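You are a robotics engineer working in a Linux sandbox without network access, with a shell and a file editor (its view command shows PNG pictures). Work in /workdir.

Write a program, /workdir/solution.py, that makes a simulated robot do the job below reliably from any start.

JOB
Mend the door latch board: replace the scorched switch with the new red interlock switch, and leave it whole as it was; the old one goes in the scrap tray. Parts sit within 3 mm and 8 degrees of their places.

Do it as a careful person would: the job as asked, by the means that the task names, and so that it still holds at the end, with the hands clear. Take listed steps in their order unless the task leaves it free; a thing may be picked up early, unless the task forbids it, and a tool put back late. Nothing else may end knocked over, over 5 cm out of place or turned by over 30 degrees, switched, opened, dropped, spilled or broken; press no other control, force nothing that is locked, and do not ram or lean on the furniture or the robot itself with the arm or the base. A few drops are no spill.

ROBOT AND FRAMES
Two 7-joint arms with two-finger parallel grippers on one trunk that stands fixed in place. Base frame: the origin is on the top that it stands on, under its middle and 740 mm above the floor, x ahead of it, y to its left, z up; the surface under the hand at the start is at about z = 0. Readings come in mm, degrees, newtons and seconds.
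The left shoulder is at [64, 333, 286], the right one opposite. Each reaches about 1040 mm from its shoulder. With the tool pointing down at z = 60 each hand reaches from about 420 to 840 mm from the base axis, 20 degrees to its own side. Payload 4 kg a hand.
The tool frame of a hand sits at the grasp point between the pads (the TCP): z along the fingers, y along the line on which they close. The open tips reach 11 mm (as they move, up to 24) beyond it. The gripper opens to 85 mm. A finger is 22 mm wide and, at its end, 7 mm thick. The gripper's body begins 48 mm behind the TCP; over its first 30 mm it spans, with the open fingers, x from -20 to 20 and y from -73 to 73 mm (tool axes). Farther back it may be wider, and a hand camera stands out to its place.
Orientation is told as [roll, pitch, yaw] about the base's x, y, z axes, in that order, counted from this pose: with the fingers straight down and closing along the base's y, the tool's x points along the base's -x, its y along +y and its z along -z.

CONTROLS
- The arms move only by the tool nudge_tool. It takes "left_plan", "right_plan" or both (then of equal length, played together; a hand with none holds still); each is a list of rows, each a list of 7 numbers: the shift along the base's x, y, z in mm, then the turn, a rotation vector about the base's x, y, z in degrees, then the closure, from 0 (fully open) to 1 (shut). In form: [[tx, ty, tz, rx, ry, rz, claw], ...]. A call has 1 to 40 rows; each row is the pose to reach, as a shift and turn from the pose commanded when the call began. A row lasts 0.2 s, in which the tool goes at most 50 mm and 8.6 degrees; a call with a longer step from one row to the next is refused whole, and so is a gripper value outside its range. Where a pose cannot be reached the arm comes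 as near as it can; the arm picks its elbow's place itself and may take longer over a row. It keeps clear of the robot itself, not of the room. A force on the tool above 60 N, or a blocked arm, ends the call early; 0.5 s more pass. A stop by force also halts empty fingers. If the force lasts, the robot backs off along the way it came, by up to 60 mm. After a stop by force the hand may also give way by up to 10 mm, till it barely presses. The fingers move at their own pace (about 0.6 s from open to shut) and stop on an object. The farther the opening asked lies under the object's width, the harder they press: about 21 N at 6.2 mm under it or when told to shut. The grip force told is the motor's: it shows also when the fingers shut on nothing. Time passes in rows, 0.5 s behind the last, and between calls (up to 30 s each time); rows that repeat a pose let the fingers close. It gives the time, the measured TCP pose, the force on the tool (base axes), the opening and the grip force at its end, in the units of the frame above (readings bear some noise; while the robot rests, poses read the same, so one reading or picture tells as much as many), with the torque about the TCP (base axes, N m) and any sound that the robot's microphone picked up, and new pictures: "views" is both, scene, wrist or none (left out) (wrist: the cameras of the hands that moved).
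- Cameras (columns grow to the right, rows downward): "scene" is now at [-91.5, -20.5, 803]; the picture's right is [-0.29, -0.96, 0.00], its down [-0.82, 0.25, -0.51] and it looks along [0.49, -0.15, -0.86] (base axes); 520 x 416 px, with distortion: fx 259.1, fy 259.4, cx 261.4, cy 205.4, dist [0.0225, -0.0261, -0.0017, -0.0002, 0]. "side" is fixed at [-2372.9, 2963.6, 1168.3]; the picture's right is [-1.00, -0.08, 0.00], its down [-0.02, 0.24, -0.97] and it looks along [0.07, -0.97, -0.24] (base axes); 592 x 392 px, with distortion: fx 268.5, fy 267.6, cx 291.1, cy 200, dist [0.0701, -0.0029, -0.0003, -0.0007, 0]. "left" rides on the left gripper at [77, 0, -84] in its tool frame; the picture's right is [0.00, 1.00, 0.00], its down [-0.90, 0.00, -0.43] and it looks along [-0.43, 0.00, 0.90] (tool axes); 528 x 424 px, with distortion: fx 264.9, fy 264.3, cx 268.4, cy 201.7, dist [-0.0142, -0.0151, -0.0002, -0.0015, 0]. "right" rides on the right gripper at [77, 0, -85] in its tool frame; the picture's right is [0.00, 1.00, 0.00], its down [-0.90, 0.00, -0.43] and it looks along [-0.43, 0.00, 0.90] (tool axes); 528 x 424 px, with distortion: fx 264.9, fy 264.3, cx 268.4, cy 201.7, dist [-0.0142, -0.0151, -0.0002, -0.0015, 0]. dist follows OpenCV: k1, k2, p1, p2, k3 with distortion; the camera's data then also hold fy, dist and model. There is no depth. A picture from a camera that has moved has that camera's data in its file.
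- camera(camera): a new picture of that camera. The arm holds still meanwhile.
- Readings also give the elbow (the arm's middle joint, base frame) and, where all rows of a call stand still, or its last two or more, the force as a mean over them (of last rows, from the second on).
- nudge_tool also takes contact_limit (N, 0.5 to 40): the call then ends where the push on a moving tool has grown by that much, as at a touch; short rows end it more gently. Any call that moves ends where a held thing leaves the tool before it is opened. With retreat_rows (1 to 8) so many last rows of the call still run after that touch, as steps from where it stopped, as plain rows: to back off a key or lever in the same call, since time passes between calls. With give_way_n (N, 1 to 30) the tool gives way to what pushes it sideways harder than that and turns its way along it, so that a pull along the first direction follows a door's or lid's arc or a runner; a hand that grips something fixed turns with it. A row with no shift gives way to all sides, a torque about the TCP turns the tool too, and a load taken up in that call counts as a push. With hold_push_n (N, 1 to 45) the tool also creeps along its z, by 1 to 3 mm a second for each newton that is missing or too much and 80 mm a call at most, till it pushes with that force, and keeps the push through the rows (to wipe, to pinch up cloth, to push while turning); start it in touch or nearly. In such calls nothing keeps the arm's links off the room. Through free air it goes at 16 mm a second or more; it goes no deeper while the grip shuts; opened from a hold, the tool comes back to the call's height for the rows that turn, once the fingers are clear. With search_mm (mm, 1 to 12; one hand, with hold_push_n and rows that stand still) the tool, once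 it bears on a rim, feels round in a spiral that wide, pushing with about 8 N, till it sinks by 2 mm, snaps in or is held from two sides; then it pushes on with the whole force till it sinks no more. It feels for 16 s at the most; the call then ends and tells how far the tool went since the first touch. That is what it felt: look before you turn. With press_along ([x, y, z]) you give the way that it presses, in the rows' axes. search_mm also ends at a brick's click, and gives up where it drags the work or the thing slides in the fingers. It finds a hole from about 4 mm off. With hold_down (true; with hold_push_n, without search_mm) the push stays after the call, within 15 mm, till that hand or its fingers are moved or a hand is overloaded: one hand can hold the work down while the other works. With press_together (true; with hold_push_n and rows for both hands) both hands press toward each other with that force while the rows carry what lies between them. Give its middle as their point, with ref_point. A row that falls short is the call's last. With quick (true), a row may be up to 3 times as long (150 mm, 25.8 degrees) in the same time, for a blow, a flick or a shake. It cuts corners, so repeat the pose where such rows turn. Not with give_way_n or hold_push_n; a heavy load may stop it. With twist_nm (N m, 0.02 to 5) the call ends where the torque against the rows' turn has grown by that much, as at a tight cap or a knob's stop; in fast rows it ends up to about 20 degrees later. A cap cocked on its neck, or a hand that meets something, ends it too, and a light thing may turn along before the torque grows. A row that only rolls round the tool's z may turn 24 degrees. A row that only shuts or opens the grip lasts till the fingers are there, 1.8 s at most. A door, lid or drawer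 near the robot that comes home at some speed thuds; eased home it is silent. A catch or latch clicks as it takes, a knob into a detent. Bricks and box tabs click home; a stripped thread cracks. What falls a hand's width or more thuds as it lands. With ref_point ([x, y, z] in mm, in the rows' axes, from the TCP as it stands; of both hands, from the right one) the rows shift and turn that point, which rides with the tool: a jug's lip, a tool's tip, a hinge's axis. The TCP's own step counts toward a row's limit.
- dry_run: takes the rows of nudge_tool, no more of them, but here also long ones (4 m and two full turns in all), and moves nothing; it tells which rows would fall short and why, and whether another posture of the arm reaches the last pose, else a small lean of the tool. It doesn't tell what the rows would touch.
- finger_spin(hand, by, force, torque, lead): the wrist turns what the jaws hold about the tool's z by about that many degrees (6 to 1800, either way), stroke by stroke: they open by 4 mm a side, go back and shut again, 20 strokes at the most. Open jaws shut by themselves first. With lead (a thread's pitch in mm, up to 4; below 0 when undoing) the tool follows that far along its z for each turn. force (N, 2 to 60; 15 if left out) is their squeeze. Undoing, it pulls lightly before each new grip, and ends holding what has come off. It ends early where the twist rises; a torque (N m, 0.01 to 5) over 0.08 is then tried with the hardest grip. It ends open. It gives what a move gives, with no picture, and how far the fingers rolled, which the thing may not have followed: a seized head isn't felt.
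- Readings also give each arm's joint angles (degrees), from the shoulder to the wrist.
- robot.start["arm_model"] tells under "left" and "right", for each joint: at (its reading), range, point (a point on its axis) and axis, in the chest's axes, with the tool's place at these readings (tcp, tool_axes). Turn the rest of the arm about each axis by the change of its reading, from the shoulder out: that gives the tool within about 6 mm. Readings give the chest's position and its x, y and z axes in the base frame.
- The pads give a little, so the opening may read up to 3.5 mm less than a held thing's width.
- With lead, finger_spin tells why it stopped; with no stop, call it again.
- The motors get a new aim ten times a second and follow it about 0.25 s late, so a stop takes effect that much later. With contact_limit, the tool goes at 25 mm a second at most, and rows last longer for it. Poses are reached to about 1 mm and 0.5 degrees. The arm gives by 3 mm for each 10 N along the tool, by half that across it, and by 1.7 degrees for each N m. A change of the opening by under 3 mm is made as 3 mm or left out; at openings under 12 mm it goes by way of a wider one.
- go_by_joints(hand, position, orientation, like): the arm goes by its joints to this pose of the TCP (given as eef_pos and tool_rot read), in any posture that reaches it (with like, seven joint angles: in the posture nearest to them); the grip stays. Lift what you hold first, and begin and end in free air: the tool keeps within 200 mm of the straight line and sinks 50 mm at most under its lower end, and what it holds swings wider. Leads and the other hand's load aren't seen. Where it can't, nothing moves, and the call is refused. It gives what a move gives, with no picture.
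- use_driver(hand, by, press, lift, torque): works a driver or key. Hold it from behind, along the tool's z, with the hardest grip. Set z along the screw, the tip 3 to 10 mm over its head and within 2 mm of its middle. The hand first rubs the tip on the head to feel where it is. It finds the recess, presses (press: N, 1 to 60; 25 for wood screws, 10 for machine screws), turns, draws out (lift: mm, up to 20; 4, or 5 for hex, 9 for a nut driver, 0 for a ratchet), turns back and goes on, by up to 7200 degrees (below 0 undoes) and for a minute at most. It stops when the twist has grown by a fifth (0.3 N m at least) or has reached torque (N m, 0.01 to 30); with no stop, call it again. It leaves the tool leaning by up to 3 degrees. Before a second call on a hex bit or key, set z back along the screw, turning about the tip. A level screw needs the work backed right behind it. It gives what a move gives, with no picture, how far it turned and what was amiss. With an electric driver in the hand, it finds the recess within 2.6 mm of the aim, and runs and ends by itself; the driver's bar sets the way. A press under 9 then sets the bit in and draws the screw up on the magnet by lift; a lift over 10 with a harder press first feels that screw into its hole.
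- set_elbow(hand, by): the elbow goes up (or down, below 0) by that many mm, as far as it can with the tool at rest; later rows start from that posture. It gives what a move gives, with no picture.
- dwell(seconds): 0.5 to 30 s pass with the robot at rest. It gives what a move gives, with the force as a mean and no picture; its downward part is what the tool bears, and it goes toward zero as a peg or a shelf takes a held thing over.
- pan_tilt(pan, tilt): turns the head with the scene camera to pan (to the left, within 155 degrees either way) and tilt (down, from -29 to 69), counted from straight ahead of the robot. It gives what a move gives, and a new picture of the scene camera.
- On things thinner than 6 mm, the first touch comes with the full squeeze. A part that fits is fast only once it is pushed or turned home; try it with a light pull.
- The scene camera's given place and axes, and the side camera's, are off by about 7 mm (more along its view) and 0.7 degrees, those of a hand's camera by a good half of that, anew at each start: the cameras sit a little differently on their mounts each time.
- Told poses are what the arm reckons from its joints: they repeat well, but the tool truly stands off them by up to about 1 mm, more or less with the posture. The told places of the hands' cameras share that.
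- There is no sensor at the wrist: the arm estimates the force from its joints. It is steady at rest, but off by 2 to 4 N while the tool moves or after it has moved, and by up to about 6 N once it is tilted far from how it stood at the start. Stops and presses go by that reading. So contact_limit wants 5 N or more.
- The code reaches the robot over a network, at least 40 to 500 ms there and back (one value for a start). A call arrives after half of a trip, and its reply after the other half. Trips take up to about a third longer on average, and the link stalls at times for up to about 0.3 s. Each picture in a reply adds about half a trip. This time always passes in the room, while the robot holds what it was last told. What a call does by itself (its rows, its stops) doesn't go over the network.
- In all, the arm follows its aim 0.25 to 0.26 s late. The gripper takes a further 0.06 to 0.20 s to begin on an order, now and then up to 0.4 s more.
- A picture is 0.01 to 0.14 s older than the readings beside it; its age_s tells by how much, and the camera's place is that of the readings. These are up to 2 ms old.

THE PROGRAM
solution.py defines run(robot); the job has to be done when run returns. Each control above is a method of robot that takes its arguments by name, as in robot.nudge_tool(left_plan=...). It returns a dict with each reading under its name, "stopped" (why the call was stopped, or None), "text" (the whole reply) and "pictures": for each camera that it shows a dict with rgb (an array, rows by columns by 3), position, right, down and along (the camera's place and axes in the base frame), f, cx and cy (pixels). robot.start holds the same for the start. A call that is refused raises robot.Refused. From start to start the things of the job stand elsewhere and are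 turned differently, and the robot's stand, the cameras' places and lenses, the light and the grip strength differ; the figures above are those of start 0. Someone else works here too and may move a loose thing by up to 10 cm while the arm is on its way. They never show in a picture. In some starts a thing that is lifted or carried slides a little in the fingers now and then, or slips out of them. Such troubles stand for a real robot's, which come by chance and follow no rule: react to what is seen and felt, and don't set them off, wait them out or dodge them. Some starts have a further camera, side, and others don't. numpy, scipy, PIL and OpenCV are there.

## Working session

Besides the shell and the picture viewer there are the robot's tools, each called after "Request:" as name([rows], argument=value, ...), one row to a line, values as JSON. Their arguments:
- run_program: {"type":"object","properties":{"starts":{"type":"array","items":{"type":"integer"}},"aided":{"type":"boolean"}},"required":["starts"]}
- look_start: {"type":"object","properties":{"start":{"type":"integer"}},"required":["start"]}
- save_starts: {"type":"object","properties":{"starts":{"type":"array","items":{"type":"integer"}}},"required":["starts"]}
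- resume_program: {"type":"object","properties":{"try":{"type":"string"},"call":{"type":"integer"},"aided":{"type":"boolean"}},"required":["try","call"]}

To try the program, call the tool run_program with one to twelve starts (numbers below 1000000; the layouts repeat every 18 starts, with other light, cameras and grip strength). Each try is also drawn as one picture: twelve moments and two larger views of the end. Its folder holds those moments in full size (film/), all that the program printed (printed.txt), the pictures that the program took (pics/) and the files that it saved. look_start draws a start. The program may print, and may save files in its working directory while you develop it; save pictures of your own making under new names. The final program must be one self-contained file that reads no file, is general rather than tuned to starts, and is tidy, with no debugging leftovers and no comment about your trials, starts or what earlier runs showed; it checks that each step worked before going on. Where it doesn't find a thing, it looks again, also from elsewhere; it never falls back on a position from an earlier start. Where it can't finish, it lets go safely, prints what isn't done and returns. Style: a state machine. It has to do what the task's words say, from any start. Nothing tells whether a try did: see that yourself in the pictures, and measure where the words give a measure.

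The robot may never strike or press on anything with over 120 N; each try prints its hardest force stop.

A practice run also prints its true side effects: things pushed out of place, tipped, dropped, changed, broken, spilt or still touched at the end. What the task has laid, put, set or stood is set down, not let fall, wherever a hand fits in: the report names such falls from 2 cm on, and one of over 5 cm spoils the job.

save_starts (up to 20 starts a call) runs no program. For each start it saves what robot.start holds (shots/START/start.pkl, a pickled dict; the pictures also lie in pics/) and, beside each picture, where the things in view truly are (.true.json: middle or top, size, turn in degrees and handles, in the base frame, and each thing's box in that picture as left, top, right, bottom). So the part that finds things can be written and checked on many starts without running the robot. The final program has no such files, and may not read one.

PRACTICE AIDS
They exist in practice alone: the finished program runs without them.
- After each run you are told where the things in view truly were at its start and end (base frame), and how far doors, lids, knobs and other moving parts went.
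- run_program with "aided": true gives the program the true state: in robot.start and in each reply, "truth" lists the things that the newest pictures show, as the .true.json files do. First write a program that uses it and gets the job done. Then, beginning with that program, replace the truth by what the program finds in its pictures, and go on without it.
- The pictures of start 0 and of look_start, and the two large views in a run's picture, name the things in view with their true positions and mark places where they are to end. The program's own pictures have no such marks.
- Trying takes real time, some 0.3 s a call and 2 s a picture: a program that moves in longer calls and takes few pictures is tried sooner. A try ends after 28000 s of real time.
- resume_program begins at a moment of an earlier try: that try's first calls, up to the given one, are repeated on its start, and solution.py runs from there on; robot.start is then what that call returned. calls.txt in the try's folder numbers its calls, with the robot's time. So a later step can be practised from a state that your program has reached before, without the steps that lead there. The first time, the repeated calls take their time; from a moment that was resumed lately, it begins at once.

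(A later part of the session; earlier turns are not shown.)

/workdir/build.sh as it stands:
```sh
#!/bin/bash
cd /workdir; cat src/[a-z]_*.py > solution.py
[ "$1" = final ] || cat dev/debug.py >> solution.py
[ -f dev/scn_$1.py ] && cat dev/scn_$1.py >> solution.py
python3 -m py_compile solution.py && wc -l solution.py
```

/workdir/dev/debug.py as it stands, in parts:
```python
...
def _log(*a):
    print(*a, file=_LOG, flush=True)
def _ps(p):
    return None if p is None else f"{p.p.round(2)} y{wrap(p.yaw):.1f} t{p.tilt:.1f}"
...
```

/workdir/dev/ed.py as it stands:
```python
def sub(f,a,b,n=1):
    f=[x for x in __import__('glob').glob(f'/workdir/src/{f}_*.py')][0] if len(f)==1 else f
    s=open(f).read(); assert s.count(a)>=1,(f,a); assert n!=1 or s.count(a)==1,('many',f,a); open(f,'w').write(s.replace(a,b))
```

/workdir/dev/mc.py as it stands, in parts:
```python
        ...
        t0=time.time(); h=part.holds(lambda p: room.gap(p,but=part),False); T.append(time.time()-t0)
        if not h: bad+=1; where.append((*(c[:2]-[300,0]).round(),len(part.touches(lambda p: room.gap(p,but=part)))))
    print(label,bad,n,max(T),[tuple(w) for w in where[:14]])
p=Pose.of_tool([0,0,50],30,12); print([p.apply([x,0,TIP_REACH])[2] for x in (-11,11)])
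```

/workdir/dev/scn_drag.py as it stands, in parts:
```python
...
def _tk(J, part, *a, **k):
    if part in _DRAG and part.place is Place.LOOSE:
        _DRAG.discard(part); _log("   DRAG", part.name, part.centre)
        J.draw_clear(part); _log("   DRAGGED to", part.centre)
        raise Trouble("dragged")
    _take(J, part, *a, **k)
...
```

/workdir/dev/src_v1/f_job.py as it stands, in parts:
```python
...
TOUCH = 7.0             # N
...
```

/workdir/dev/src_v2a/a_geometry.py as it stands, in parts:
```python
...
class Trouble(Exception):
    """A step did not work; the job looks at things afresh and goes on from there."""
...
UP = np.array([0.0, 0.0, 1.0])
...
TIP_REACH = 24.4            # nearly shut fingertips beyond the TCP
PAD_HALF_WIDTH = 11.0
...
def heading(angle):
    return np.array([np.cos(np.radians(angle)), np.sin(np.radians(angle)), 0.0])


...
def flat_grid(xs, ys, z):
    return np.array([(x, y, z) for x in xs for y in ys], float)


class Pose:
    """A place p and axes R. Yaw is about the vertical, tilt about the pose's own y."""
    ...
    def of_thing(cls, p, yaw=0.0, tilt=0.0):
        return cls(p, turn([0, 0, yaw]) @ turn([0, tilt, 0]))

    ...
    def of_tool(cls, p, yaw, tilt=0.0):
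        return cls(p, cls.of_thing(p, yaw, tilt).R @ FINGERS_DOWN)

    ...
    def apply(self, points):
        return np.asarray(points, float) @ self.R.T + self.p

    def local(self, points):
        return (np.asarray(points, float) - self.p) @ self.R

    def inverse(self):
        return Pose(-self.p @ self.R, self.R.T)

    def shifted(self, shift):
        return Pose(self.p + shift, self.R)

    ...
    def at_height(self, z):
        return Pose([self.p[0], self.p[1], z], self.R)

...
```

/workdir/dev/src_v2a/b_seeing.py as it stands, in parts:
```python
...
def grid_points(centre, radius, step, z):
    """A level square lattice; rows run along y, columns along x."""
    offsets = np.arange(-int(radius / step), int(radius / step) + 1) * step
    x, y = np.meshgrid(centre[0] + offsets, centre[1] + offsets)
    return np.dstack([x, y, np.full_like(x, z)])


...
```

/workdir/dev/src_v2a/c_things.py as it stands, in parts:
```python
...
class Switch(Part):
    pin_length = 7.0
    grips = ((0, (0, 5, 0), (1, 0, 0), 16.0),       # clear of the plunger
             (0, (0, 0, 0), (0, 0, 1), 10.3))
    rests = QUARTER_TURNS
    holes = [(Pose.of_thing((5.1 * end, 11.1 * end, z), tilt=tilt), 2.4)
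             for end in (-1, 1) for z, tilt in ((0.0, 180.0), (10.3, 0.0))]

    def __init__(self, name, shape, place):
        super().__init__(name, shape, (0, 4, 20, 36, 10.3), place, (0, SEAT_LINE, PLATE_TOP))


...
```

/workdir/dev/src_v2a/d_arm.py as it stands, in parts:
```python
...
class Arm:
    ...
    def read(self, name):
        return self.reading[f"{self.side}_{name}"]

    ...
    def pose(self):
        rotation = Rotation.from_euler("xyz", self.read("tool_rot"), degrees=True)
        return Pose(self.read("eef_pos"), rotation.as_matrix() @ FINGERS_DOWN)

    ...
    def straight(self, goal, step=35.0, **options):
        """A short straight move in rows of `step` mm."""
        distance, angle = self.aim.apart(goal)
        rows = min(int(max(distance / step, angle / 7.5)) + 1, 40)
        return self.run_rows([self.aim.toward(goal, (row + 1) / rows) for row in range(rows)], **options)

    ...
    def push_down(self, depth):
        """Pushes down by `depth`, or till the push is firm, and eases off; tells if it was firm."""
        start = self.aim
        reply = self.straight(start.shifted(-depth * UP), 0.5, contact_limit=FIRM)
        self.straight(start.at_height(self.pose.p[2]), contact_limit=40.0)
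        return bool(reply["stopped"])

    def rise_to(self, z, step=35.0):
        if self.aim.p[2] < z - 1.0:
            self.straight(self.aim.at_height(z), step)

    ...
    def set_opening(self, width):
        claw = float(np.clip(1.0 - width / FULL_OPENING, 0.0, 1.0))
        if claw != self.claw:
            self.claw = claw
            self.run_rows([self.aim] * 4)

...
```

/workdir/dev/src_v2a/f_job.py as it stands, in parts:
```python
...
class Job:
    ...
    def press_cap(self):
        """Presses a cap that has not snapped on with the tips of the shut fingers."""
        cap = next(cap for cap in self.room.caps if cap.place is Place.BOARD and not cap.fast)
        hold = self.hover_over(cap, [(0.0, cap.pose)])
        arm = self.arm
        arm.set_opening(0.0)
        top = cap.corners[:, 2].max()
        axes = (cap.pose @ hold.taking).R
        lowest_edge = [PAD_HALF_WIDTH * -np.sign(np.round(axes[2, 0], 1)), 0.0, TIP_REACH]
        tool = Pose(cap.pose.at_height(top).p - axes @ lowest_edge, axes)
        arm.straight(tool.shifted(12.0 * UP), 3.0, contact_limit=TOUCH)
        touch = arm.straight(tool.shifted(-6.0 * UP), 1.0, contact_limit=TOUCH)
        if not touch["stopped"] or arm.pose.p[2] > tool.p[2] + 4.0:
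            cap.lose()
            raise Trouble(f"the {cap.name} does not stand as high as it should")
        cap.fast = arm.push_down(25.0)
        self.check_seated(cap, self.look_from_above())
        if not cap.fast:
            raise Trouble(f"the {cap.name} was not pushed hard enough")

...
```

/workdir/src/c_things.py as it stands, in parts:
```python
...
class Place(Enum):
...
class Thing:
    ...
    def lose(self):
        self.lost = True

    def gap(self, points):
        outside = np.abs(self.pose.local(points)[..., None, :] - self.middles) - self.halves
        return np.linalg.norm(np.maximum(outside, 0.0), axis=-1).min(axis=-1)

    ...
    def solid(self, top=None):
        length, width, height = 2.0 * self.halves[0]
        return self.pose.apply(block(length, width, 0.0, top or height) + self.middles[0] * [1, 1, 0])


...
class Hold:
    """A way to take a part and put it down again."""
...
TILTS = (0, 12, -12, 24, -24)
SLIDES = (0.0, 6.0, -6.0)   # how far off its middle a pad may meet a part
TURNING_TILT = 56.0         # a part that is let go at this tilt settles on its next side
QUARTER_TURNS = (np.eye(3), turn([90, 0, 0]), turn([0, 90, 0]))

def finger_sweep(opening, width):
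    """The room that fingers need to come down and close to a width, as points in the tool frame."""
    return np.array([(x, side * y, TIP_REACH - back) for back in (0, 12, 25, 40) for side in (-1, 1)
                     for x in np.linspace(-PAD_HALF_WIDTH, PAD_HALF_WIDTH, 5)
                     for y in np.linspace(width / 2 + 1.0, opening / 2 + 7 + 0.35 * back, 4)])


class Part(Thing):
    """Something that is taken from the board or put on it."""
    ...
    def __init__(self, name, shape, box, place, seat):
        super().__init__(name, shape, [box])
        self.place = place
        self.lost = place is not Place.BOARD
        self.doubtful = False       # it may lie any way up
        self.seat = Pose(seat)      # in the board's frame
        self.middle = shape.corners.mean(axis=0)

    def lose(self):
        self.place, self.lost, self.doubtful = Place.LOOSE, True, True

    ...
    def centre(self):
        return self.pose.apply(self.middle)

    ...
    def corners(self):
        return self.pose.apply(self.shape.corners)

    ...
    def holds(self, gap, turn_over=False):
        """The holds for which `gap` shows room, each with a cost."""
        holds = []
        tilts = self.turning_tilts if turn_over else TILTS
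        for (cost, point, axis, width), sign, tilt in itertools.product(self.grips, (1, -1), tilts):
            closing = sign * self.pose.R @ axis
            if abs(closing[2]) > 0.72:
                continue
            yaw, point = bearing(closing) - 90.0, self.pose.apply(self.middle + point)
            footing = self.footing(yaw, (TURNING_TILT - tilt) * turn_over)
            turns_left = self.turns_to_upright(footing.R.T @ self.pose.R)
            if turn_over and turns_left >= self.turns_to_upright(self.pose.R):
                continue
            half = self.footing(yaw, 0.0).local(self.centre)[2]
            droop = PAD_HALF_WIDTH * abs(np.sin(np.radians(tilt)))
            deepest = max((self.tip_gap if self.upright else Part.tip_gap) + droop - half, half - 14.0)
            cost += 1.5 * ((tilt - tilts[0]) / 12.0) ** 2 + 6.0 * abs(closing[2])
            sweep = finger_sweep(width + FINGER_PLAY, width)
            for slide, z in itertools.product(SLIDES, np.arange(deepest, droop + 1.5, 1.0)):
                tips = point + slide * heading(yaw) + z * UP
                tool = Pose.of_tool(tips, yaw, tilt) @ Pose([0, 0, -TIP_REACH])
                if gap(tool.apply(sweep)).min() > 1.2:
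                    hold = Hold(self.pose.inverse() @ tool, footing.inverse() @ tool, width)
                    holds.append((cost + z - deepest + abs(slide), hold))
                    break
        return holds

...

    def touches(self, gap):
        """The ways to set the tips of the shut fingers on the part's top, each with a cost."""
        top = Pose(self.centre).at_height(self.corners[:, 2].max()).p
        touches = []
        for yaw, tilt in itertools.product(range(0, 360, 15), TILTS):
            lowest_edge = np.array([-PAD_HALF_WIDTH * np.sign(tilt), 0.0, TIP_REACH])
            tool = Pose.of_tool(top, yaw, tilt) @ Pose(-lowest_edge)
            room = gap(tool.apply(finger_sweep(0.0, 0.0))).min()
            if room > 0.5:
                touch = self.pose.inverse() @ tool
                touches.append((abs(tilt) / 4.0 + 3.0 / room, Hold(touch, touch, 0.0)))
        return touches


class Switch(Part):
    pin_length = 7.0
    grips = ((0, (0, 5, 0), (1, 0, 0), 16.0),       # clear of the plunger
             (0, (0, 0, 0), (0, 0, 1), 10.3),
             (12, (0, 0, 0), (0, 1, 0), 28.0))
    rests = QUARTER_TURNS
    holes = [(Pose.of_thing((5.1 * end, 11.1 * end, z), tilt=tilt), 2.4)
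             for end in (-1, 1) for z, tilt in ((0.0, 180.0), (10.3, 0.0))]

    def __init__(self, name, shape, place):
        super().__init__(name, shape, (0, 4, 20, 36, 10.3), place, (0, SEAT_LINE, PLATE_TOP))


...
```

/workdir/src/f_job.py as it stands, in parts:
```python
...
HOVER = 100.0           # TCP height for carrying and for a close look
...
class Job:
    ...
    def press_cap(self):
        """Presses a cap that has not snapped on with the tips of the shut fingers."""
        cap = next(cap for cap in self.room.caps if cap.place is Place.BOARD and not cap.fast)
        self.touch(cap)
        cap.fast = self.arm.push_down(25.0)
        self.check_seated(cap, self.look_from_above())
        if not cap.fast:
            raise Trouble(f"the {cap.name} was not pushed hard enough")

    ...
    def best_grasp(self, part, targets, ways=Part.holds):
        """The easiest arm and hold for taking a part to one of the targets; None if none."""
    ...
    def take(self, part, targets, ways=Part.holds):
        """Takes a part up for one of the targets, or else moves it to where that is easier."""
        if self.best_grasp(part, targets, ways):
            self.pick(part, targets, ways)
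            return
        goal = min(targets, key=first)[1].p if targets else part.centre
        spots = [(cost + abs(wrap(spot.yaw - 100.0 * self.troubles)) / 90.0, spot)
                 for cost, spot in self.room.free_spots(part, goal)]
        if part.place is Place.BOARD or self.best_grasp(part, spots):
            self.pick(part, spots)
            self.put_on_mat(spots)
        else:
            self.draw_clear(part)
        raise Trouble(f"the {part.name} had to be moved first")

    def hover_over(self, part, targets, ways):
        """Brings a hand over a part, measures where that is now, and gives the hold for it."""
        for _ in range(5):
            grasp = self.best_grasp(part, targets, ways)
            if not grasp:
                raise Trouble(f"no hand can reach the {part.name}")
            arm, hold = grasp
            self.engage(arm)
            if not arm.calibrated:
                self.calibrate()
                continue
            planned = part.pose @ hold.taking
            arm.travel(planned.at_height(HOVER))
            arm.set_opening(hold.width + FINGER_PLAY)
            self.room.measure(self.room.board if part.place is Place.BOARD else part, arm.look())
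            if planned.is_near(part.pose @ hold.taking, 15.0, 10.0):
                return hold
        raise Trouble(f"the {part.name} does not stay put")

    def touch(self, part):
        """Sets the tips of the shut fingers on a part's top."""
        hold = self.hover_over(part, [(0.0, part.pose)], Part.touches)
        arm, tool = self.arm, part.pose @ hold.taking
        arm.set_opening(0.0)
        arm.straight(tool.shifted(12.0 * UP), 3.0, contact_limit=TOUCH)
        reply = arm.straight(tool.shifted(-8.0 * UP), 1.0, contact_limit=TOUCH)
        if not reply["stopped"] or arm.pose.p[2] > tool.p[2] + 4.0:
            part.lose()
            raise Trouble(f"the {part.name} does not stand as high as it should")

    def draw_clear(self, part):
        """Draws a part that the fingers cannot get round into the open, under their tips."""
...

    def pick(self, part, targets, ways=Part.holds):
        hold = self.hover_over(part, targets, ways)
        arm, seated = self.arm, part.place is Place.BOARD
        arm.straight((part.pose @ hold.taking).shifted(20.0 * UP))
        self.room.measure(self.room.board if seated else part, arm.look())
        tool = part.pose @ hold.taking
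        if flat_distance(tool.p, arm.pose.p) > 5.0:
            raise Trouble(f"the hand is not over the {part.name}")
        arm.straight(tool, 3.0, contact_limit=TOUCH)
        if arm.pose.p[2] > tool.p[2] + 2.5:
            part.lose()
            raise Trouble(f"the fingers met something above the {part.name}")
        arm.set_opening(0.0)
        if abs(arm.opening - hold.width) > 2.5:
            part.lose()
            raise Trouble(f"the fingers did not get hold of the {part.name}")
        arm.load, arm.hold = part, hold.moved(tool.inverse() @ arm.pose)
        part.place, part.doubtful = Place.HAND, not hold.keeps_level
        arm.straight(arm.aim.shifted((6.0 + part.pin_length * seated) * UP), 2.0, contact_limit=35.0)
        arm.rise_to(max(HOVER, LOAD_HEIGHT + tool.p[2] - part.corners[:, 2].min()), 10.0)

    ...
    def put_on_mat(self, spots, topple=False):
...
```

```bash
cd /workdir && for s in 7 9 10 11 13; do echo "--- $s"; grep -n "DROP\|EXAM\|!!\|DRAG" runs/029_start$s/log.txt | cut -c1-170; done
```

```text
--- 7
76:   DROP retainer cap [ 401.4 -237.2   85.3] y116.9 t-0.0
79:!! the retainer cap slipped out of the fingers
116:    EXAM v023 retainer cap c=[ 425.7 -215.1    7.5] up=[-0.  0. -1.] LOOSE sup=0.85 truth c=[426.0, -216.0, 8.0] tilt=180 err=1.1
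118:   DRAG retainer cap [ 425.72 -215.06    7.5 ]
129:   DRAGGED to [ 439.04 -192.68    7.5 ]
130:!! dragged
148:    EXAM v029 retainer cap c=[ 425.7 -214.9    7.5] up=[-0.  0. -1.] LOOSE sup=0.83 truth c=[426.0, -215.0, 8.0] tilt=180 err=0.6
183:    EXAM v037 retainer cap c=[ 656.2 -354.9    8.9] up=[-0. -1. -0.] LOOSE sup=0.85 truth c=[656.0, -355.0, 9.0] tilt=90 err=0.2
217:    EXAM v045 retainer cap c=[ 678.6 -433.8    7.5] up=[0. 0. 1.] LOOSE sup=0.81 truth c=[679.0, -434.0, 8.0] tilt=0 err=0.7
252:   DROP scorched switch [ 365.8 -215.4   84.5] y-116.1 t0.0
255:!! the scorched switch slipped out of the fingers
274:    EXAM v056 scorched switch c=[ 370.3 -218.1   25.4] up=[-0.35 -0.28  0.9 ] LOOSE sup=0.70 truth c=[372.0, -215.0, 24.0] tilt=27 err=3.8
276:   DRAG scorched switch [ 370.26 -218.12   25.36]
284:!! the scorched switch does not stand as high as it should
303:    EXAM v062 scorched switch c=[ 369.7 -218.3   25.3] up=[-0.35 -0.29  0.89] LOOSE sup=0.69 truth c=[371.0, -215.0, 24.0] tilt=27 err=3.7
338:    EXAM v070 scorched switch c=[ 512.6 -388.2    9.2] up=[-0. -0.  1.] TRAY sup=0.78 truth c=[515.0, -385.0, 9.0] tilt=0 err=4.0
449:   DROP retainer cap [ 302.5 -268.    85. ] y144.6 t-0.2
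452:!! the retainer cap slipped out of the fingers
472:    EXAM v092 retainer cap c=[ 265.3 -293.7    8.9] up=[-0.  1. -0.] LOOSE sup=0.78 truth c=[265.0, -294.0, 9.0] tilt=90 err=0.5
474:   DRAG retainer cap [ 265.33 -293.66    8.92]
490:   DRAGGED to [ 263.59 -318.45    8.92]
491:!! dragged
508:    EXAM v098 retainer cap c=[ 271.2 -304.     8.9] up=[0. 1. 0.] LOOSE sup=0.80 truth c=[272.0, -304.0, 9.0] tilt=90 err=0.8
544:    EXAM v106 retainer cap c=[ 224.  -333.3    7.5] up=[ 0. -0.  1.] LOOSE sup=0.89 truth c=[224.0, -333.0, 8.0] tilt=0 err=0.6
--- 9
118:   DROP scorched switch [240.8 262.2  85.3] y-127.2 t-0.1
121:!! the scorched switch slipped out of the fingers
139:    EXAM v027 scorched switch c=[248.7 266.2  15.1] up=[ 0.1   0.53 -0.84] LOOSE sup=0.64 truth c=[252.0, 266.0, 12.0] tilt=33 err=4.5
141:   DRAG scorched switch [248.71 266.21  15.05]
149:!! the scorched switch does not stand as high as it should
167:    EXAM v033 scorched switch c=[246.1 264.8  18.3] up=[ 0.7   0.62 -0.36] LOOSE sup=0.42 truth c=[250.0, 264.0, 14.0] tilt=39 err=5.8
173:!! the scorched switch is not where it was
191:!! the scorched switch cannot be made out (best 0.39 v039)
208:    EXAM v044 scorched switch c=[246.1 263.6  16.7] up=[-0.15 -0.59 -0.79] LOOSE sup=0.48 truth c=[250.0, 264.0, 14.0] tilt=39 err=4.8
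243:    EXAM v052 scorched switch c=[186.4 -35.7   9.2] up=[0. 0. 1.] TRAY sup=0.74 truth c=[187.0, -41.0, 9.0] tilt=0 err=5.4
260:   DROP red interlock switch [215.2 281.1  85.8] y175.7 t-0.2
263:!! the red interlock switch slipped out of the fingers
281:!! the right arm cannot go to [180. 342.  82.]
283:    EXAM v059 red interlock switch c=[206.8 300.9   8. ] up=[ 1.  0. -0.] LOOSE sup=0.68 truth c=[210.0, 302.0, 9.0] tilt=90 err=3.5
285:   DRAG red interlock switch [206.8  300.91   7.99]
297:   DRAGGED to [214.95 320.3    7.99]
298:!! dragged
315:!! the right arm cannot go to [181. 343.  82.]
317:    EXAM v065 red interlock switch c=[207.2 301.5   8. ] up=[1. 0. 0.] LOOSE sup=0.64 truth c=[211.0, 302.0, 9.0] tilt=90 err=3.9
328:!! the fingers met something above the red interlock switch
340:!! the right arm cannot go to [183. 340.  82.]
349:    EXAM v072 red interlock switch c=[205.1 300.6  10.8] up=[ 0.99 -0.01  0.14] LOOSE sup=0.72 truth c=[209.0, 301.0, 9.0] tilt=90 err=4.3
361:!! the fingers did not get hold of the red interlock switch
373:!! the right arm cannot go to [179. 339.  82.]
382:    EXAM v079 red interlock switch c=[201. 299.   8.] up=[ 1. -0. -0.] LOOSE sup=0.69 truth c=[205.0, 299.0, 9.0] tilt=90 err=4.1
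392:!! the fingers met something above the red interlock switch
410:    EXAM v086 red interlock switch c=[199.  297.5   8. ] up=[ 1. -0. -0.] LOOSE sup=0.63 truth c=[202.0, 298.0, 9.0] tilt=90 err=3.2
420:!! the fingers met something above the red interlock switch
438:    EXAM v093 red interlock switch c=[198.3 296.6   8. ] up=[ 1. -0.  0.] LOOSE sup=0.62 truth c=[202.0, 298.0, 9.0] tilt=90 err=4.0
450:!! the fingers did not get hold of the red interlock switch
468:    EXAM v100 red interlock switch c=[195.5 295.3   8. ] up=[ 1. -0. -0.] LOOSE sup=0.67 truth c=[199.0, 296.0, 9.0] tilt=90 err=3.7
479:!! the fingers met something above the red interlock switch
497:    EXAM v107 red interlock switch c=[193.5 294.6   8. ] up=[ 1. -0. -0.] LOOSE sup=0.63 truth c=[197.0, 296.0, 9.0] tilt=90 err=3.9
508:!! the fingers met something above the red interlock switch
520:!! the right arm cannot go to [190. 340.  82.]
529:    EXAM v114 red interlock switch c=[193.  294.1   8. ] up=[ 1. -0. -0.] LOOSE sup=0.68 truth c=[196.0, 295.0, 9.0] tilt=90 err=3.3
540:!! the fingers met something above the red interlock switch
--- 10
78:   DROP retainer cap [149.4  96.3  84.6] y-92.6 t0.1
81:!! the retainer cap slipped out of the fingers
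100:    EXAM v019 retainer cap c=[125.  129.5   7.5] up=[-0. -0. -1.] LOOSE sup=0.78 truth c=[126.0, 130.0, 8.0] tilt=180 err=1.2
102:   DRAG retainer cap [125.   129.45   7.5 ]
113:   DRAGGED to [137.73 151.5    7.5 ]
114:!! dragged
132:    EXAM v025 retainer cap c=[126.  130.1   7.5] up=[ 0. -0. -1.] LOOSE sup=0.82 truth c=[127.0, 130.0, 8.0] tilt=180 err=1.1
147:   DROP retainer cap [205.9 -33.7  84.2] y146.7 t0.1
150:!! the retainer cap slipped out of the fingers
169:    EXAM v032 retainer cap c=[204.6 -32.8  46.9] up=[-0.06 -0.08 -1.  ] LOOSE sup=0.57 truth c=[206.0, -32.0, 47.0] tilt=180 err=1.6
171:   DRAG retainer cap [204.65 -32.85  46.93]
182:   DRAGGED to [192.24  -9.89  46.93]
183:!! dragged
201:    EXAM v038 retainer cap c=[192.6 -11.9  47.2] up=[-0.1  -0.03 -0.99] LOOSE sup=0.55 truth c=[194.0, -11.0, 47.0] tilt=180 err=1.6
234:    EXAM v046 retainer cap c=[271.2  49.6   7.5] up=[ 0. -0. -1.] LOOSE sup=0.77 truth c=[272.0, 50.0, 8.0] tilt=180 err=1.0
271:    EXAM v054 retainer cap c=[267.3 188.2   8.9] up=[-0.  1.  0.] LOOSE sup=0.70 truth c=[268.0, 188.0, 9.0] tilt=90 err=0.7
305:    EXAM v062 retainer cap c=[287.6 248.7   7.5] up=[-0.  0.  1.] LOOSE sup=0.82 truth c=[289.0, 249.0, 8.0] tilt=0 err=1.5
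364:   DROP red interlock switch [191.   41.2  84. ] y-74.0 t-0.3
367:!! the red interlock switch slipped out of the fingers
387:    EXAM v078 red interlock switch c=[187.8  34.3  24.6] up=[0.07 0.01 1.  ] LOOSE sup=0.66 truth c=[189.0, 39.0, 24.0] tilt=0 err=4.9
389:   DRAG red interlock switch [187.83  34.29  24.61]
400:   DRAGGED to [199.84  55.8   24.61]
401:!! dragged
419:    EXAM v084 red interlock switch c=[203.8  56.7  20.2] up=[-0.02 -0.04  1.  ] LOOSE sup=0.66 truth c=[205.0, 62.0, 19.0] tilt=0 err=5.5
450:    EXAM v092 red interlock switch c=[190.1 169.9   5.2] up=[-0. -0.  1.] LOOSE sup=0.64 truth c=[192.0, 174.0, 5.0] tilt=0 err=4.6
--- 11
76:   DROP retainer cap [255.3  86.7  84.6] y39.0 t-0.1
79:!! the retainer cap slipped out of the fingers
98:    EXAM v019 retainer cap c=[244.9  98.2  28.6] up=[-0.46 -0.89  0.02] LOOSE sup=0.71 truth c=[245.0, 99.0, 28.0] tilt=90 err=1.1
100:   DRAG retainer cap [244.85  98.17  28.63]
111:   DRAGGED to [232.24 119.81  28.63]
112:!! dragged
130:    EXAM v025 retainer cap c=[211.1 115.2   8.9] up=[-0. -1. -0.] LOOSE sup=0.69 truth c=[211.0, 115.0, 9.0] tilt=90 err=0.3
165:    EXAM v033 retainer cap c=[ 393.7 -125.8    7.5] up=[0. 0. 1.] LOOSE sup=0.82 truth c=[394.0, -125.0, 8.0] tilt=0 err=1.0
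276:   DROP retainer cap [295.3  84.9  84.9] y74.2 t-0.1
279:!! the retainer cap slipped out of the fingers
298:    EXAM v058 retainer cap c=[353.6  81.6   7.5] up=[0. 0. 1.] LOOSE sup=0.88 truth c=[354.0, 82.0, 8.0] tilt=0 err=0.8
300:   DRAG retainer cap [353.62  81.55   7.5 ]
311:   DRAGGED to [353.48  56.05   7.5 ]
312:!! dragged
330:    EXAM v064 retainer cap c=[353.6  81.6   7.5] up=[-0. -0.  1.] LOOSE sup=0.88 truth c=[354.0, 82.0, 8.0] tilt=0 err=0.8
375:   DROP retainer cap [277.7 203.5  84.9] y101.6 t0.1
378:!! the retainer cap slipped out of the fingers
397:    EXAM v076 retainer cap c=[279.5 240.5   7.5] up=[ 0. -0. -1.] LOOSE sup=0.79 truth c=[279.0, 241.0, 8.0] tilt=180 err=0.9
399:   DRAG retainer cap [279.52 240.54   7.5 ]
428:   DRAGGED to [290.9  261.88   7.5 ]
429:!! dragged
448:    EXAM v086 retainer cap c=[278.2 239.8   7.5] up=[-0.  0. -1.] LOOSE sup=0.86 truth c=[279.0, 241.0, 8.0] tilt=180 err=1.5
482:    EXAM v094 retainer cap c=[392.8 230.7   8.9] up=[ 0. -1. -0.] LOOSE sup=0.80 truth c=[394.0, 231.0, 9.0] tilt=90 err=1.2
516:    EXAM v102 retainer cap c=[239.2 330.1   7.5] up=[-0.  0.  1.] LOOSE sup=0.82 truth c=[240.0, 331.0, 8.0] tilt=0 err=1.3
--- 13
75:   DROP retainer cap [ 15.4 166.8  84.5] y-77.3 t0.2
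78:!! the retainer cap slipped out of the fingers
97:    EXAM v019 retainer cap c=[ 16.1 166.9  48.1] up=[-0.03  0.07  1.  ] LOOSE sup=0.65 truth c=[15.0, 167.0, 47.0] tilt=0 err=1.5
99:   DRAG retainer cap [ 16.07 166.89  48.05]
111:   DRAGGED to [ 16.19 141.88  48.05]
112:!! dragged
124:!! the right arm cannot go to [-134.  105.   82.]
128:!! the right arm cannot go to [-149.   86.   82.]
132:!! the right arm cannot go to [-151.   63.   82.]
134:    EXAM v024 retainer cap c=[-104.4   68.1    8.9] up=[-0.  1. -0.] LOOSE sup=0.96 truth c=[-105.0, 68.0, 9.0] tilt=89 err=0.6
138:!! the right arm cannot go to [-107.   72.  100.]
157:!! the retainer cap had to be moved first
170:    EXAM v032 retainer cap c=[107.1  40.3   8.9] up=[-0.  1. -0.] LOOSE sup=0.81 truth c=[106.0, 40.0, 9.0] tilt=90 err=1.1
185:   DROP retainer cap [18.2 90.4 84.5] y-122.0 t-0.2
188:!! the retainer cap slipped out of the fingers
206:    EXAM v039 retainer cap c=[16.3 67.6  7.5] up=[-0.  0. -1.] LOOSE sup=0.92 truth c=[16.0, 68.0, 8.0] tilt=180 err=0.7
208:   DRAG retainer cap [16.33 67.59  7.5 ]
209:!! no hand can reach the retainer cap
213:!! no hand can reach the retainer cap
216:!! no hand can reach the retainer cap
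219:!! no hand can reach the retainer cap
222:!! no hand can reach the retainer cap
225:!! no hand can reach the retainer cap
```

```bash
cd /workdir && sed -n '318,329p;350,362p;383,393p' runs/029_start9/log.txt | cut -c1-200; python3 dev/ex.py 029_start9 27 65 86
```

```text
== set_right t=383.1 cpu=35
  #222 nudge r n=2 d=[ 26.3 -41.6  18. ]  -> [219.4 301.7  99.4] [  0.1   0.3 -85.2] F=[-1.1 -1.4  0.7] o=85.2 el=511  
  #223 go_by r n=1 d=[0 0 0]  -> [207.3 301.6 100.6] [ -0.1  -0.1 -68.4] F=[ 0.1 -0.4  0.3] o=85.2 el=515  
  #224 nudge r n=4 d=[0. 0. 0.]  -> [207.4 301.5 100.3] [ -0.1  -0.1 -68.4] F=[ 0.1 -0.5  0.3] o=37.7 el=515  
  look v066 right [207.4 301.5 100.3] y-68.4 t-0.1
    fit SWITCH [209.73 296.04   7.99] y-67.8 t-90.0 d=[ 0.61 -0.69  0.  ] dy=0.60 sup=0.91
  #226 nudge r n=2 d=[  0.5  -0.8 -54.1]  -> [208.1 300.6  46.6] [  0.    0.  -67.9] F=[-0.6  0.8  1.7] o=37.7 el=494  
  look v067 right [208.1 300.6  46.6] y-67.9 t0.0
    fit SWITCH [210.14 296.14   7.99] y-66.7 t-90.0 d=[0.41 0.09 0.  ] dy=1.04 sup=0.90
  #228 nudge r n=7 d=[  0.2   0.1 -20.1] {'contact_limit': 7.0} -> [208.7 301.   30.7] [  0.1   0.1 -66.8] F=[-0.1  0.7  2. ] o=37.9 el=487 stopped in row 7 (right hand): the force on the tool changed
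!! the fingers met something above the red interlock switch
== recover t=394.0 cpu=36
== set_right t=415.9 cpu=38
  #244 nudge r n=20 d=[-22.2  31.8  15.8]  -> [209.3 296.3  98. ] [  0.2   0.3 -89.5] F=[-0.8 -0.6 -0.3] o=85.2 el=518  
  #245 nudge r n=3 d=[-3.8  4.6  2.3]  -> [205.7 300.3 100. ] [ -0.1  -0.2 -67.1] F=[-1.1 -2.4  1. ] o=85.2 el=511  
  #246 nudge r n=4 d=[0. 0. 0.]  -> [205.6 300.4 100.4] [ -0.1  -0.1 -67.2] F=[-1.4 -1.7  1. ] o=37.7 el=511  
  look v073 right [205.6 300.4 100.4] y-67.2 t-0.1
    fit SWITCH [206.98 296.08  10.09] y-67.4 t-82.1 d=[-0.05  0.18  0.  ] dy=-0.24 sup=0.87
  #248 nudge r n=2 d=[ -0.3   0.3 -50.8]  -> [204.6 300.8  49.5] [ -0.1  -0.2 -67.2] F=[-0.4 -0.4  0.6] o=37.7 el=490  
  look v074 right [204.6 300.8  49.5] y-67.2 t-0.2
    fit SWITCH [207.33 296.32  10.09] y-66.7 t-82.1 d=[0.35 0.23 0.  ] dy=0.66 sup=0.85
  #250 nudge r n=7 d=[  0.4   0.2 -20.1] {'contact_limit': 7.0} -> [205.9 302.3  31. ] [  0.1   0.3 -66.7] F=[-0.2 -0.9  2.4] o=37.9 el=482 stopped in row 7 (right hand): the force on the tool changed
  #251 nudge r n=4 d=[0. 0. 0.]  -> [205.4 301.6  32.4] [  0.2   0.4 -66.7] F=[ 0.6 -0.2  3.2] o=31.9 el=484  
!! the fingers did not get hold of the red interlock switch
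== recover t=431.5 cpu=39
== set_right t=453.7 cpu=41
  #267 nudge r n=2 d=[-25.8  36.1  17.8]  -> [201.  298.4  99.7] [ -0.1   0.2 113. ] F=[-0.3  0.   0.6] o=85.2 el=510  
  #268 nudge r n=4 d=[0. 0. 0.]  -> [200.6 299.1 100.4] [  0.    0.  113.1] F=[-0.4 -0.3  0.7] o=38.4 el=510  
  look v080 right [200.6 299.1 100.4] y113.1 t0.0
    fit SWITCH [202.3  294.82   7.99] y-66.8 t90.0 d=[-0.74  0.56  0.  ] dy=0.18 sup=0.92
  #270 nudge r n=2 d=[ -0.6   0.6 -53.7]  -> [200.5 299.7  46.4] [  0.1   0.  113. ] F=[-0.2  0.1  1.3] o=38.4 el=487  
  look v081 right [200.5 299.7  46.4] y113.0 t-0.0
    fit SWITCH [202.19 295.14   7.99] y-66.7 t90.0 d=[-0.1   0.32  0.  ] dy=0.11 sup=0.81
  #272 nudge r n=7 d=[ -0.2   0.3 -20. ] {'contact_limit': 7.0} -> [200.7 300.1  30.9] [ -0.2   0.  113. ] F=[-0.3 -1.2  2.3] o=38.4 el=480 stopped in row 7 (right hand): the force on the tool changed
!! the fingers met something above the red interlock switch
== recover t=463.1 cpu=42
27 scorched switch [248.71 266.21  15.05] [ 0.1   0.53 -0.84] [([252.0, 266.0, 12.0], 33)]
65 red interlock switch [207.22 301.52   7.99] [1. 0. 0.] [([211.0, 302.0, 9.0], 90)]
86 red interlock switch [198.98 297.45   7.99] [ 1. -0. -0.] [([202.0, 298.0, 9.0], 90)]
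```

View /workdir/view/a.png

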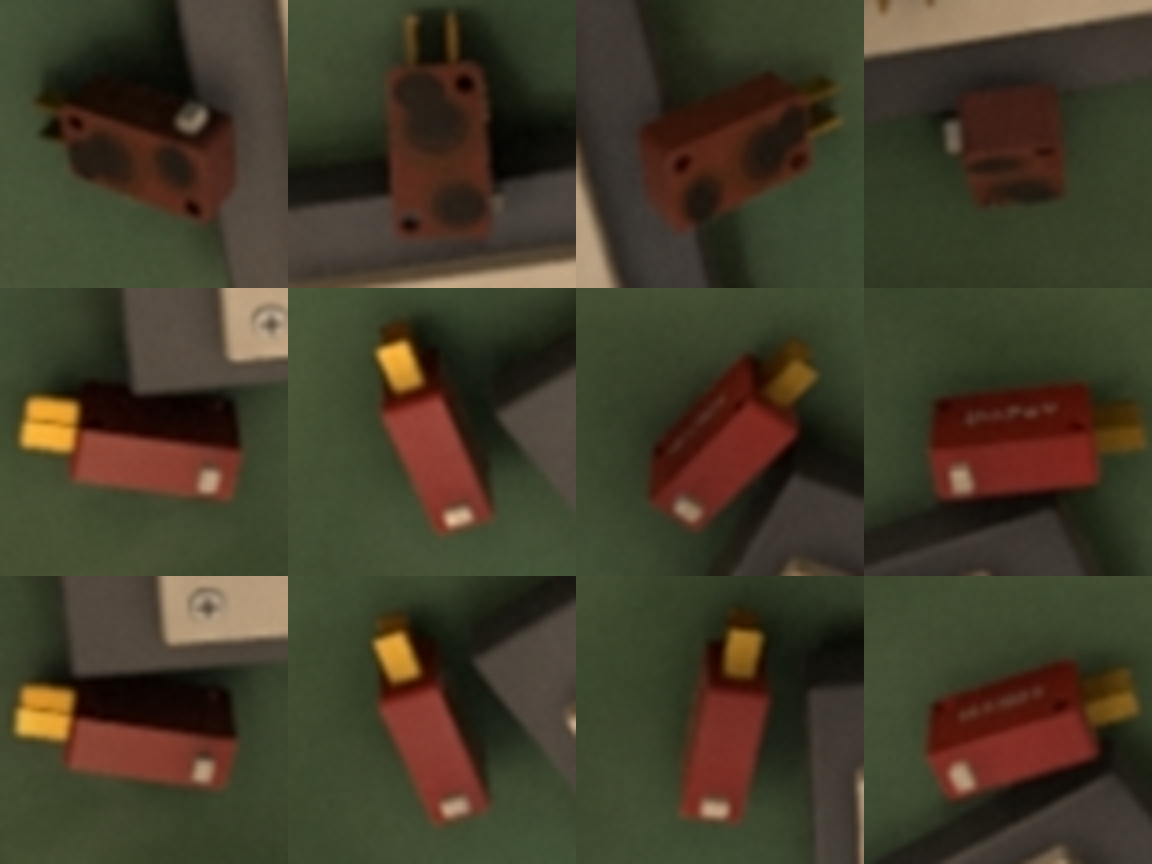

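```bash
cd /workdir && python3 - <<'E'
exec(open('dev/ed.py').read())
import re
s=open('src/c_things.py').read()
a=s.index('    def touches(self, gap):'); b=s.index('class Switch(Part):')
s=s[:a]+'''    def pushes(self, gap):
        """The strokes with which shut fingers can push the part into the open, each with a cost."""
        pushes, sweep = [], finger_sweep(0.0, 0.0)
        around = grid_points(self.centre, 18.0, 3.0, self.centre[2])
        for angle in range(0, 360, 15):
            way = Pose.of_thing(self.centre, angle)
            shifts = np.linspace(0.0, PUSH_STROKE, 4)[:, None, None] * heading(angle)
            crowding = np.mean(gap(around + shifts) < 1.0)
            behind = way.local(self.solid())[:, 0].min() - PAD_HALF_WIDTH - 3.0
            for slide, yaw, tilt in itertools.product(SLIDES, (angle, angle + 180), TILTS[:3]):
                tool = tips_at(way.apply([behind, slide, -1.0]), yaw, tilt)
                if gap(tool.apply(sweep) + shifts).min() > 1.2:
                    start, end = (self.pose.inverse() @ tool.shifted(shifts[k, 0]) for k in (0, -1))
                    pushes.append((25.0 * crowding + abs(slide) / 6.0 + abs(tilt) / 12.0,
                                   Hold(start, end, 0.0)))
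        return pushes


'''+s[b:]
open('src/c_things.py','w').write(s)
sub('c','''             (0, (0, 0, 0), (0, 0, 1), 10.3),
             (12, (0, 0, 0), (0, 1, 0), 28.0))
''','''             (0, (0, 0, 0), (0, 0, 1), 10.3))
''')
sub('c','''                tips = point + slide * heading(yaw) + z * UP
                tool = Pose.of_tool(tips, yaw, tilt) @ Pose([0, 0, -TIP_REACH])
''','''                tool = tips_at(point + slide * heading(yaw) + z * UP, yaw, tilt)
''')
sub('c','''def finger_sweep(''','''def tips_at(point, yaw, tilt):
    return Pose.of_tool(point, yaw, tilt) @ Pose([0.0, 0.0, -TIP_REACH])


def finger_sweep(''')
sub('c','''TURNING_TILT = 56.0 ''','''PUSH_STROKE = 33.0
TURNING_TILT = 56.0 ''')
sub('c','''        self.doubtful = False       # it may lie any way up
''','''        self.doubtful = False       # it may lie any way up
        self.fumbles = 0            # vain tries to take it up as it lies
''')
s=open('src/f_job.py').read()
a=s.index('    def touch(self, part):'); b=s.index('    def pick(self')
s=s[:a]+'''    def push_clear(self, part):
        """Pushes a part that the fingers cannot get round a little way into the open."""
        part.fumbles = 0
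        push = self.hover_over(part, [(0.0, part.pose)], Part.pushes)
        arm, start, end = self.arm, part.pose @ push.taking, part.pose @ push.putting
        arm.set_opening(0.0)
        arm.straight(start.at_height(arm.aim.p[2]))
        part.lose()
        arm.straight(start, 3.0, contact_limit=TOUCH)
        arm.straight(end.at_height(arm.aim.p[2] + 1.0), 2.0, contact_limit=TOUCH)

'''+s[b:]
open('src/f_job.py','w').write(s)
sub('f','''        self.touch(cap)
        cap.fast = self.arm.push_down(25.0)
''','''        planned = cap.pose @ self.hover_over(cap, [(0.0, cap.pose)]).taking
        arm = self.arm
        lowest_edge = PAD_HALF_WIDTH * -np.sign(round(planned.tilt))
        top = cap.pose.at_height(cap.corners[:, 2].max()).p
        tool = tips_at(top, planned.yaw, planned.tilt) @ Pose([-lowest_edge, 0.0, 0.0])
        arm.set_opening(0.0)
        arm.straight(tool.shifted(12.0 * UP), 3.0, contact_limit=TOUCH)
        touch = arm.straight(tool.shifted(-6.0 * UP), 1.0, contact_limit=TOUCH)
        if not touch["stopped"] or arm.pose.p[2] > tool.p[2] + 4.0:
            cap.lose()
            raise Trouble(f"the {cap.name} does not stand as high as it should")
        cap.fast = arm.push_down(25.0)
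''')
sub('f','''        planned = cap.pose @ self.hover_over(cap, [(0.0, cap.pose)]).taking
        arm = self.arm
''','''        hold = self.hover_over(cap, [(0.0, cap.pose)])
        arm, planned = self.arm, cap.pose @ hold.taking
''')
sub('f','''    def hover_over(self, part, targets, ways):''','''    def hover_over(self, part, targets, ways=Part.holds):''')
sub('f','''        if self.best_grasp(part, targets, ways):
            self.pick(part, targets, ways)
            return
''','''        stuck = part.place is Place.LOOSE and part.fumbles > 1
        if not stuck and self.best_grasp(part, targets, ways):
            self.pick(part, targets, ways)
            return
''')
sub('f','''        if part.place is Place.BOARD or self.best_grasp(part, spots):
            self.pick(part, spots)
            self.put_on_mat(spots)
        else:
            self.draw_clear(part)
''','''        if stuck or part.place is Place.LOOSE and not self.best_grasp(part, spots):
            self.push_clear(part)
        else:
            self.pick(part, spots)
            self.put_on_mat(spots)
''')
sub('f','''        arm.straight(tool, 3.0, contact_limit=TOUCH)
        if arm.pose.p[2] > tool.p[2] + 2.5:''','''        part.fumbles += 1
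        arm.straight(tool, 3.0, contact_limit=TOUCH)
        if arm.pose.p[2] > tool.p[2] + 2.5:''')
sub('f','''        part.place, part.doubtful = Place.HAND, not hold.keeps_level
''','''        part.place, part.doubtful, part.fumbles = Place.HAND, not hold.keeps_level, 0
''')
sub('dev/scn_drag.py','J.draw_clear(part); _log("   DRAGGED to", part.centre)','J.push_clear(part); _log("   DRAGGED", _ps(J.arm.pose))')
sub('dev/mc.py','part.touches','part.pushes')
E
python3 dev/mc.py 2>&1 | sed 's/np.float64//g'; sed -n '/    def take/,/    def easiest/p' src/f_job.py
```

```text
Traceback (most recent call last):
  File "/workdir/dev/mc.py", line 23, in <module>
    if not h: bad+=1; where.append((*(c[:2]-[300,0]).round(),len(part.pushes(lambda p: room.gap(p,but=part)))))
                                                                 ~~~~~~~~~~~^^^^^^^^^^^^^^^^^^^^^^^^^^^^^^^^
  File "src/c_things.py", line 264, in pushes
    crowding = np.mean(gap(around + shifts) < 1.0)
                           ~~~~~~~^~~~~~~~
ValueError: operands could not be broadcast together with shapes (13,13,3) (4,1,3) 
    def take(self, part, targets, ways=Part.holds):
        """Takes a part up for one of the targets, or else moves it to where that is easier."""
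        stuck = part.place is Place.LOOSE and part.fumbles > 1
        if not stuck and self.best_grasp(part, targets, ways):
            self.pick(part, targets, ways)
            return
        goal = min(targets, key=first)[1].p if targets else part.centre
        spots = [(cost + abs(wrap(spot.yaw - 100.0 * self.troubles)) / 90.0, spot)
                 for cost, spot in self.room.free_spots(part, goal)]
        if stuck or part.place is Place.LOOSE and not self.best_grasp(part, spots):
            self.push_clear(part)
        else:
            self.pick(part, spots)
            self.put_on_mat(spots)
        raise Trouble(f"the {part.name} had to be moved first")

    def hover_over(self, part, targets, ways=Part.holds):
        """Brings a hand over a part, measures where that is now, and gives the hold for it."""
        for _ in range(5):
            grasp = self.best_grasp(part, targets, ways)
            if not grasp:
                raise Trouble(f"no hand can reach the {part.name}")
            arm, hold = grasp
            self.engage(arm)
            if not arm.calibrated:
                self.calibrate()
                continue
            planned = part.pose @ hold.taking
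            arm.travel(planned.at_height(HOVER))
            arm.set_opening(hold.width + FINGER_PLAY)
            self.room.measure(self.room.board if part.place is Place.BOARD else part, arm.look())
            if planned.is_near(part.pose @ hold.taking, 15.0, 10.0):
                return hold
        raise Trouble(f"the {part.name} does not stay put")

    def push_clear(self, part):
        """Pushes a part that the fingers cannot get round a little way into the open."""
        part.fumbles = 0
        push = self.hover_over(part, [(0.0, part.pose)], Part.pushes)
        arm, start, end = self.arm, part.pose @ push.taking, part.pose @ push.putting
        arm.set_opening(0.0)
        arm.straight(start.at_height(arm.aim.p[2]))
        part.lose()
        arm.straight(start, 3.0, contact_limit=TOUCH)
        arm.straight(end.at_height(arm.aim.p[2] + 1.0), 2.0, contact_limit=TOUCH)

    def pick(self, part, targets, ways=Part.holds):
        hold = self.hover_over(part, targets, ways)
        arm, seated = self.arm, part.place is Place.BOARD
        arm.straight((part.pose @ hold.taking).shifted(20.0 * UP))
        self.room.measure(self.room.board if seated else part, arm.look())
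        tool = part.pose @ hold.taking
        if flat_distance(tool.p, arm.pose.p) > 5.0:
            raise Trouble(f"the hand is not over the {part.name}")
        part.fumbles += 1
        arm.straight(tool, 3.0, contact_limit=TOUCH)
        if arm.pose.p[2] > tool.p[2] + 2.5:
            part.lose()
            raise Trouble(f"the fingers met something above the {part.name}")
        arm.set_opening(0.0)
        if abs(arm.opening - hold.width) > 2.5:
            part.lose()
            raise Trouble(f"the fingers did not get hold of the {part.name}")
        arm.load, arm.hold = part, hold.moved(tool.inverse() @ arm.pose)
        part.place, part.doubtful, part.fumbles = Place.HAND, not hold.keeps_level, 0
        arm.straight(arm.aim.shifted((6.0 + part.pin_length * seated) * UP), 2.0, contact_limit=35.0)
        arm.rise_to(max(HOVER, LOAD_HEIGHT + tool.p[2] - part.corners[:, 2].min()), 10.0)

    def easiest(self, targets):
```

```bash
cd /workdir && python3 - <<'E'
exec(open('dev/ed.py').read())
sub('c','around = grid_points(self.centre, 18.0, 3.0, self.centre[2])','around = self.centre + flat_grid(range(-18, 19, 3), range(-18, 19, 3), 0.0)')
sub('f','''        arm.straight(end.at_height(arm.aim.p[2] + 1.0), 2.0, contact_limit=TOUCH)
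''','''        arm.straight(end.at_height(arm.aim.p[2]), 2.0, contact_limit=TOUCH)
        arm.rise_to(HOVER, 10.0)
''')
E
python3 dev/mc.py 2>&1 | sed 's/np.float64//g'; ./build.sh drag
```

```text
switch 63 300 0.03687429428100586 [((99.0), (-50.0), 82), ((-17.0), (13.0), 60), ((-67.0), (69.0), 96), ((76.0), (-53.0), 26), ((-109.0), (-19.0), 190), ((-100.0), (-60.0), 234), ((69.0), (67.0), 82), ((98.0), (65.0), 170), ((89.0), (-56.0), 96), ((55.0), (-58.0), 82), ((-14.0), (14.0), 72), ((-58.0), (-65.0), 190), ((1.0), (-65.0), 174), ((-15.0), (-32.0), 74)]
cap 4 300 0.20283126831054688 [((14.0), (-55.0), 24), ((-72.0), (-14.0), 0), ((-61.0), (67.0), 58), ((64.0), (-14.0), 0)]
cap nobar 2 300 0.19718241691589355 [((60.0), (-13.0), 0), ((-68.0), (64.0), 26)]
[(23.84616994309979), (28.420227141090496)]
1891 solution.py
```

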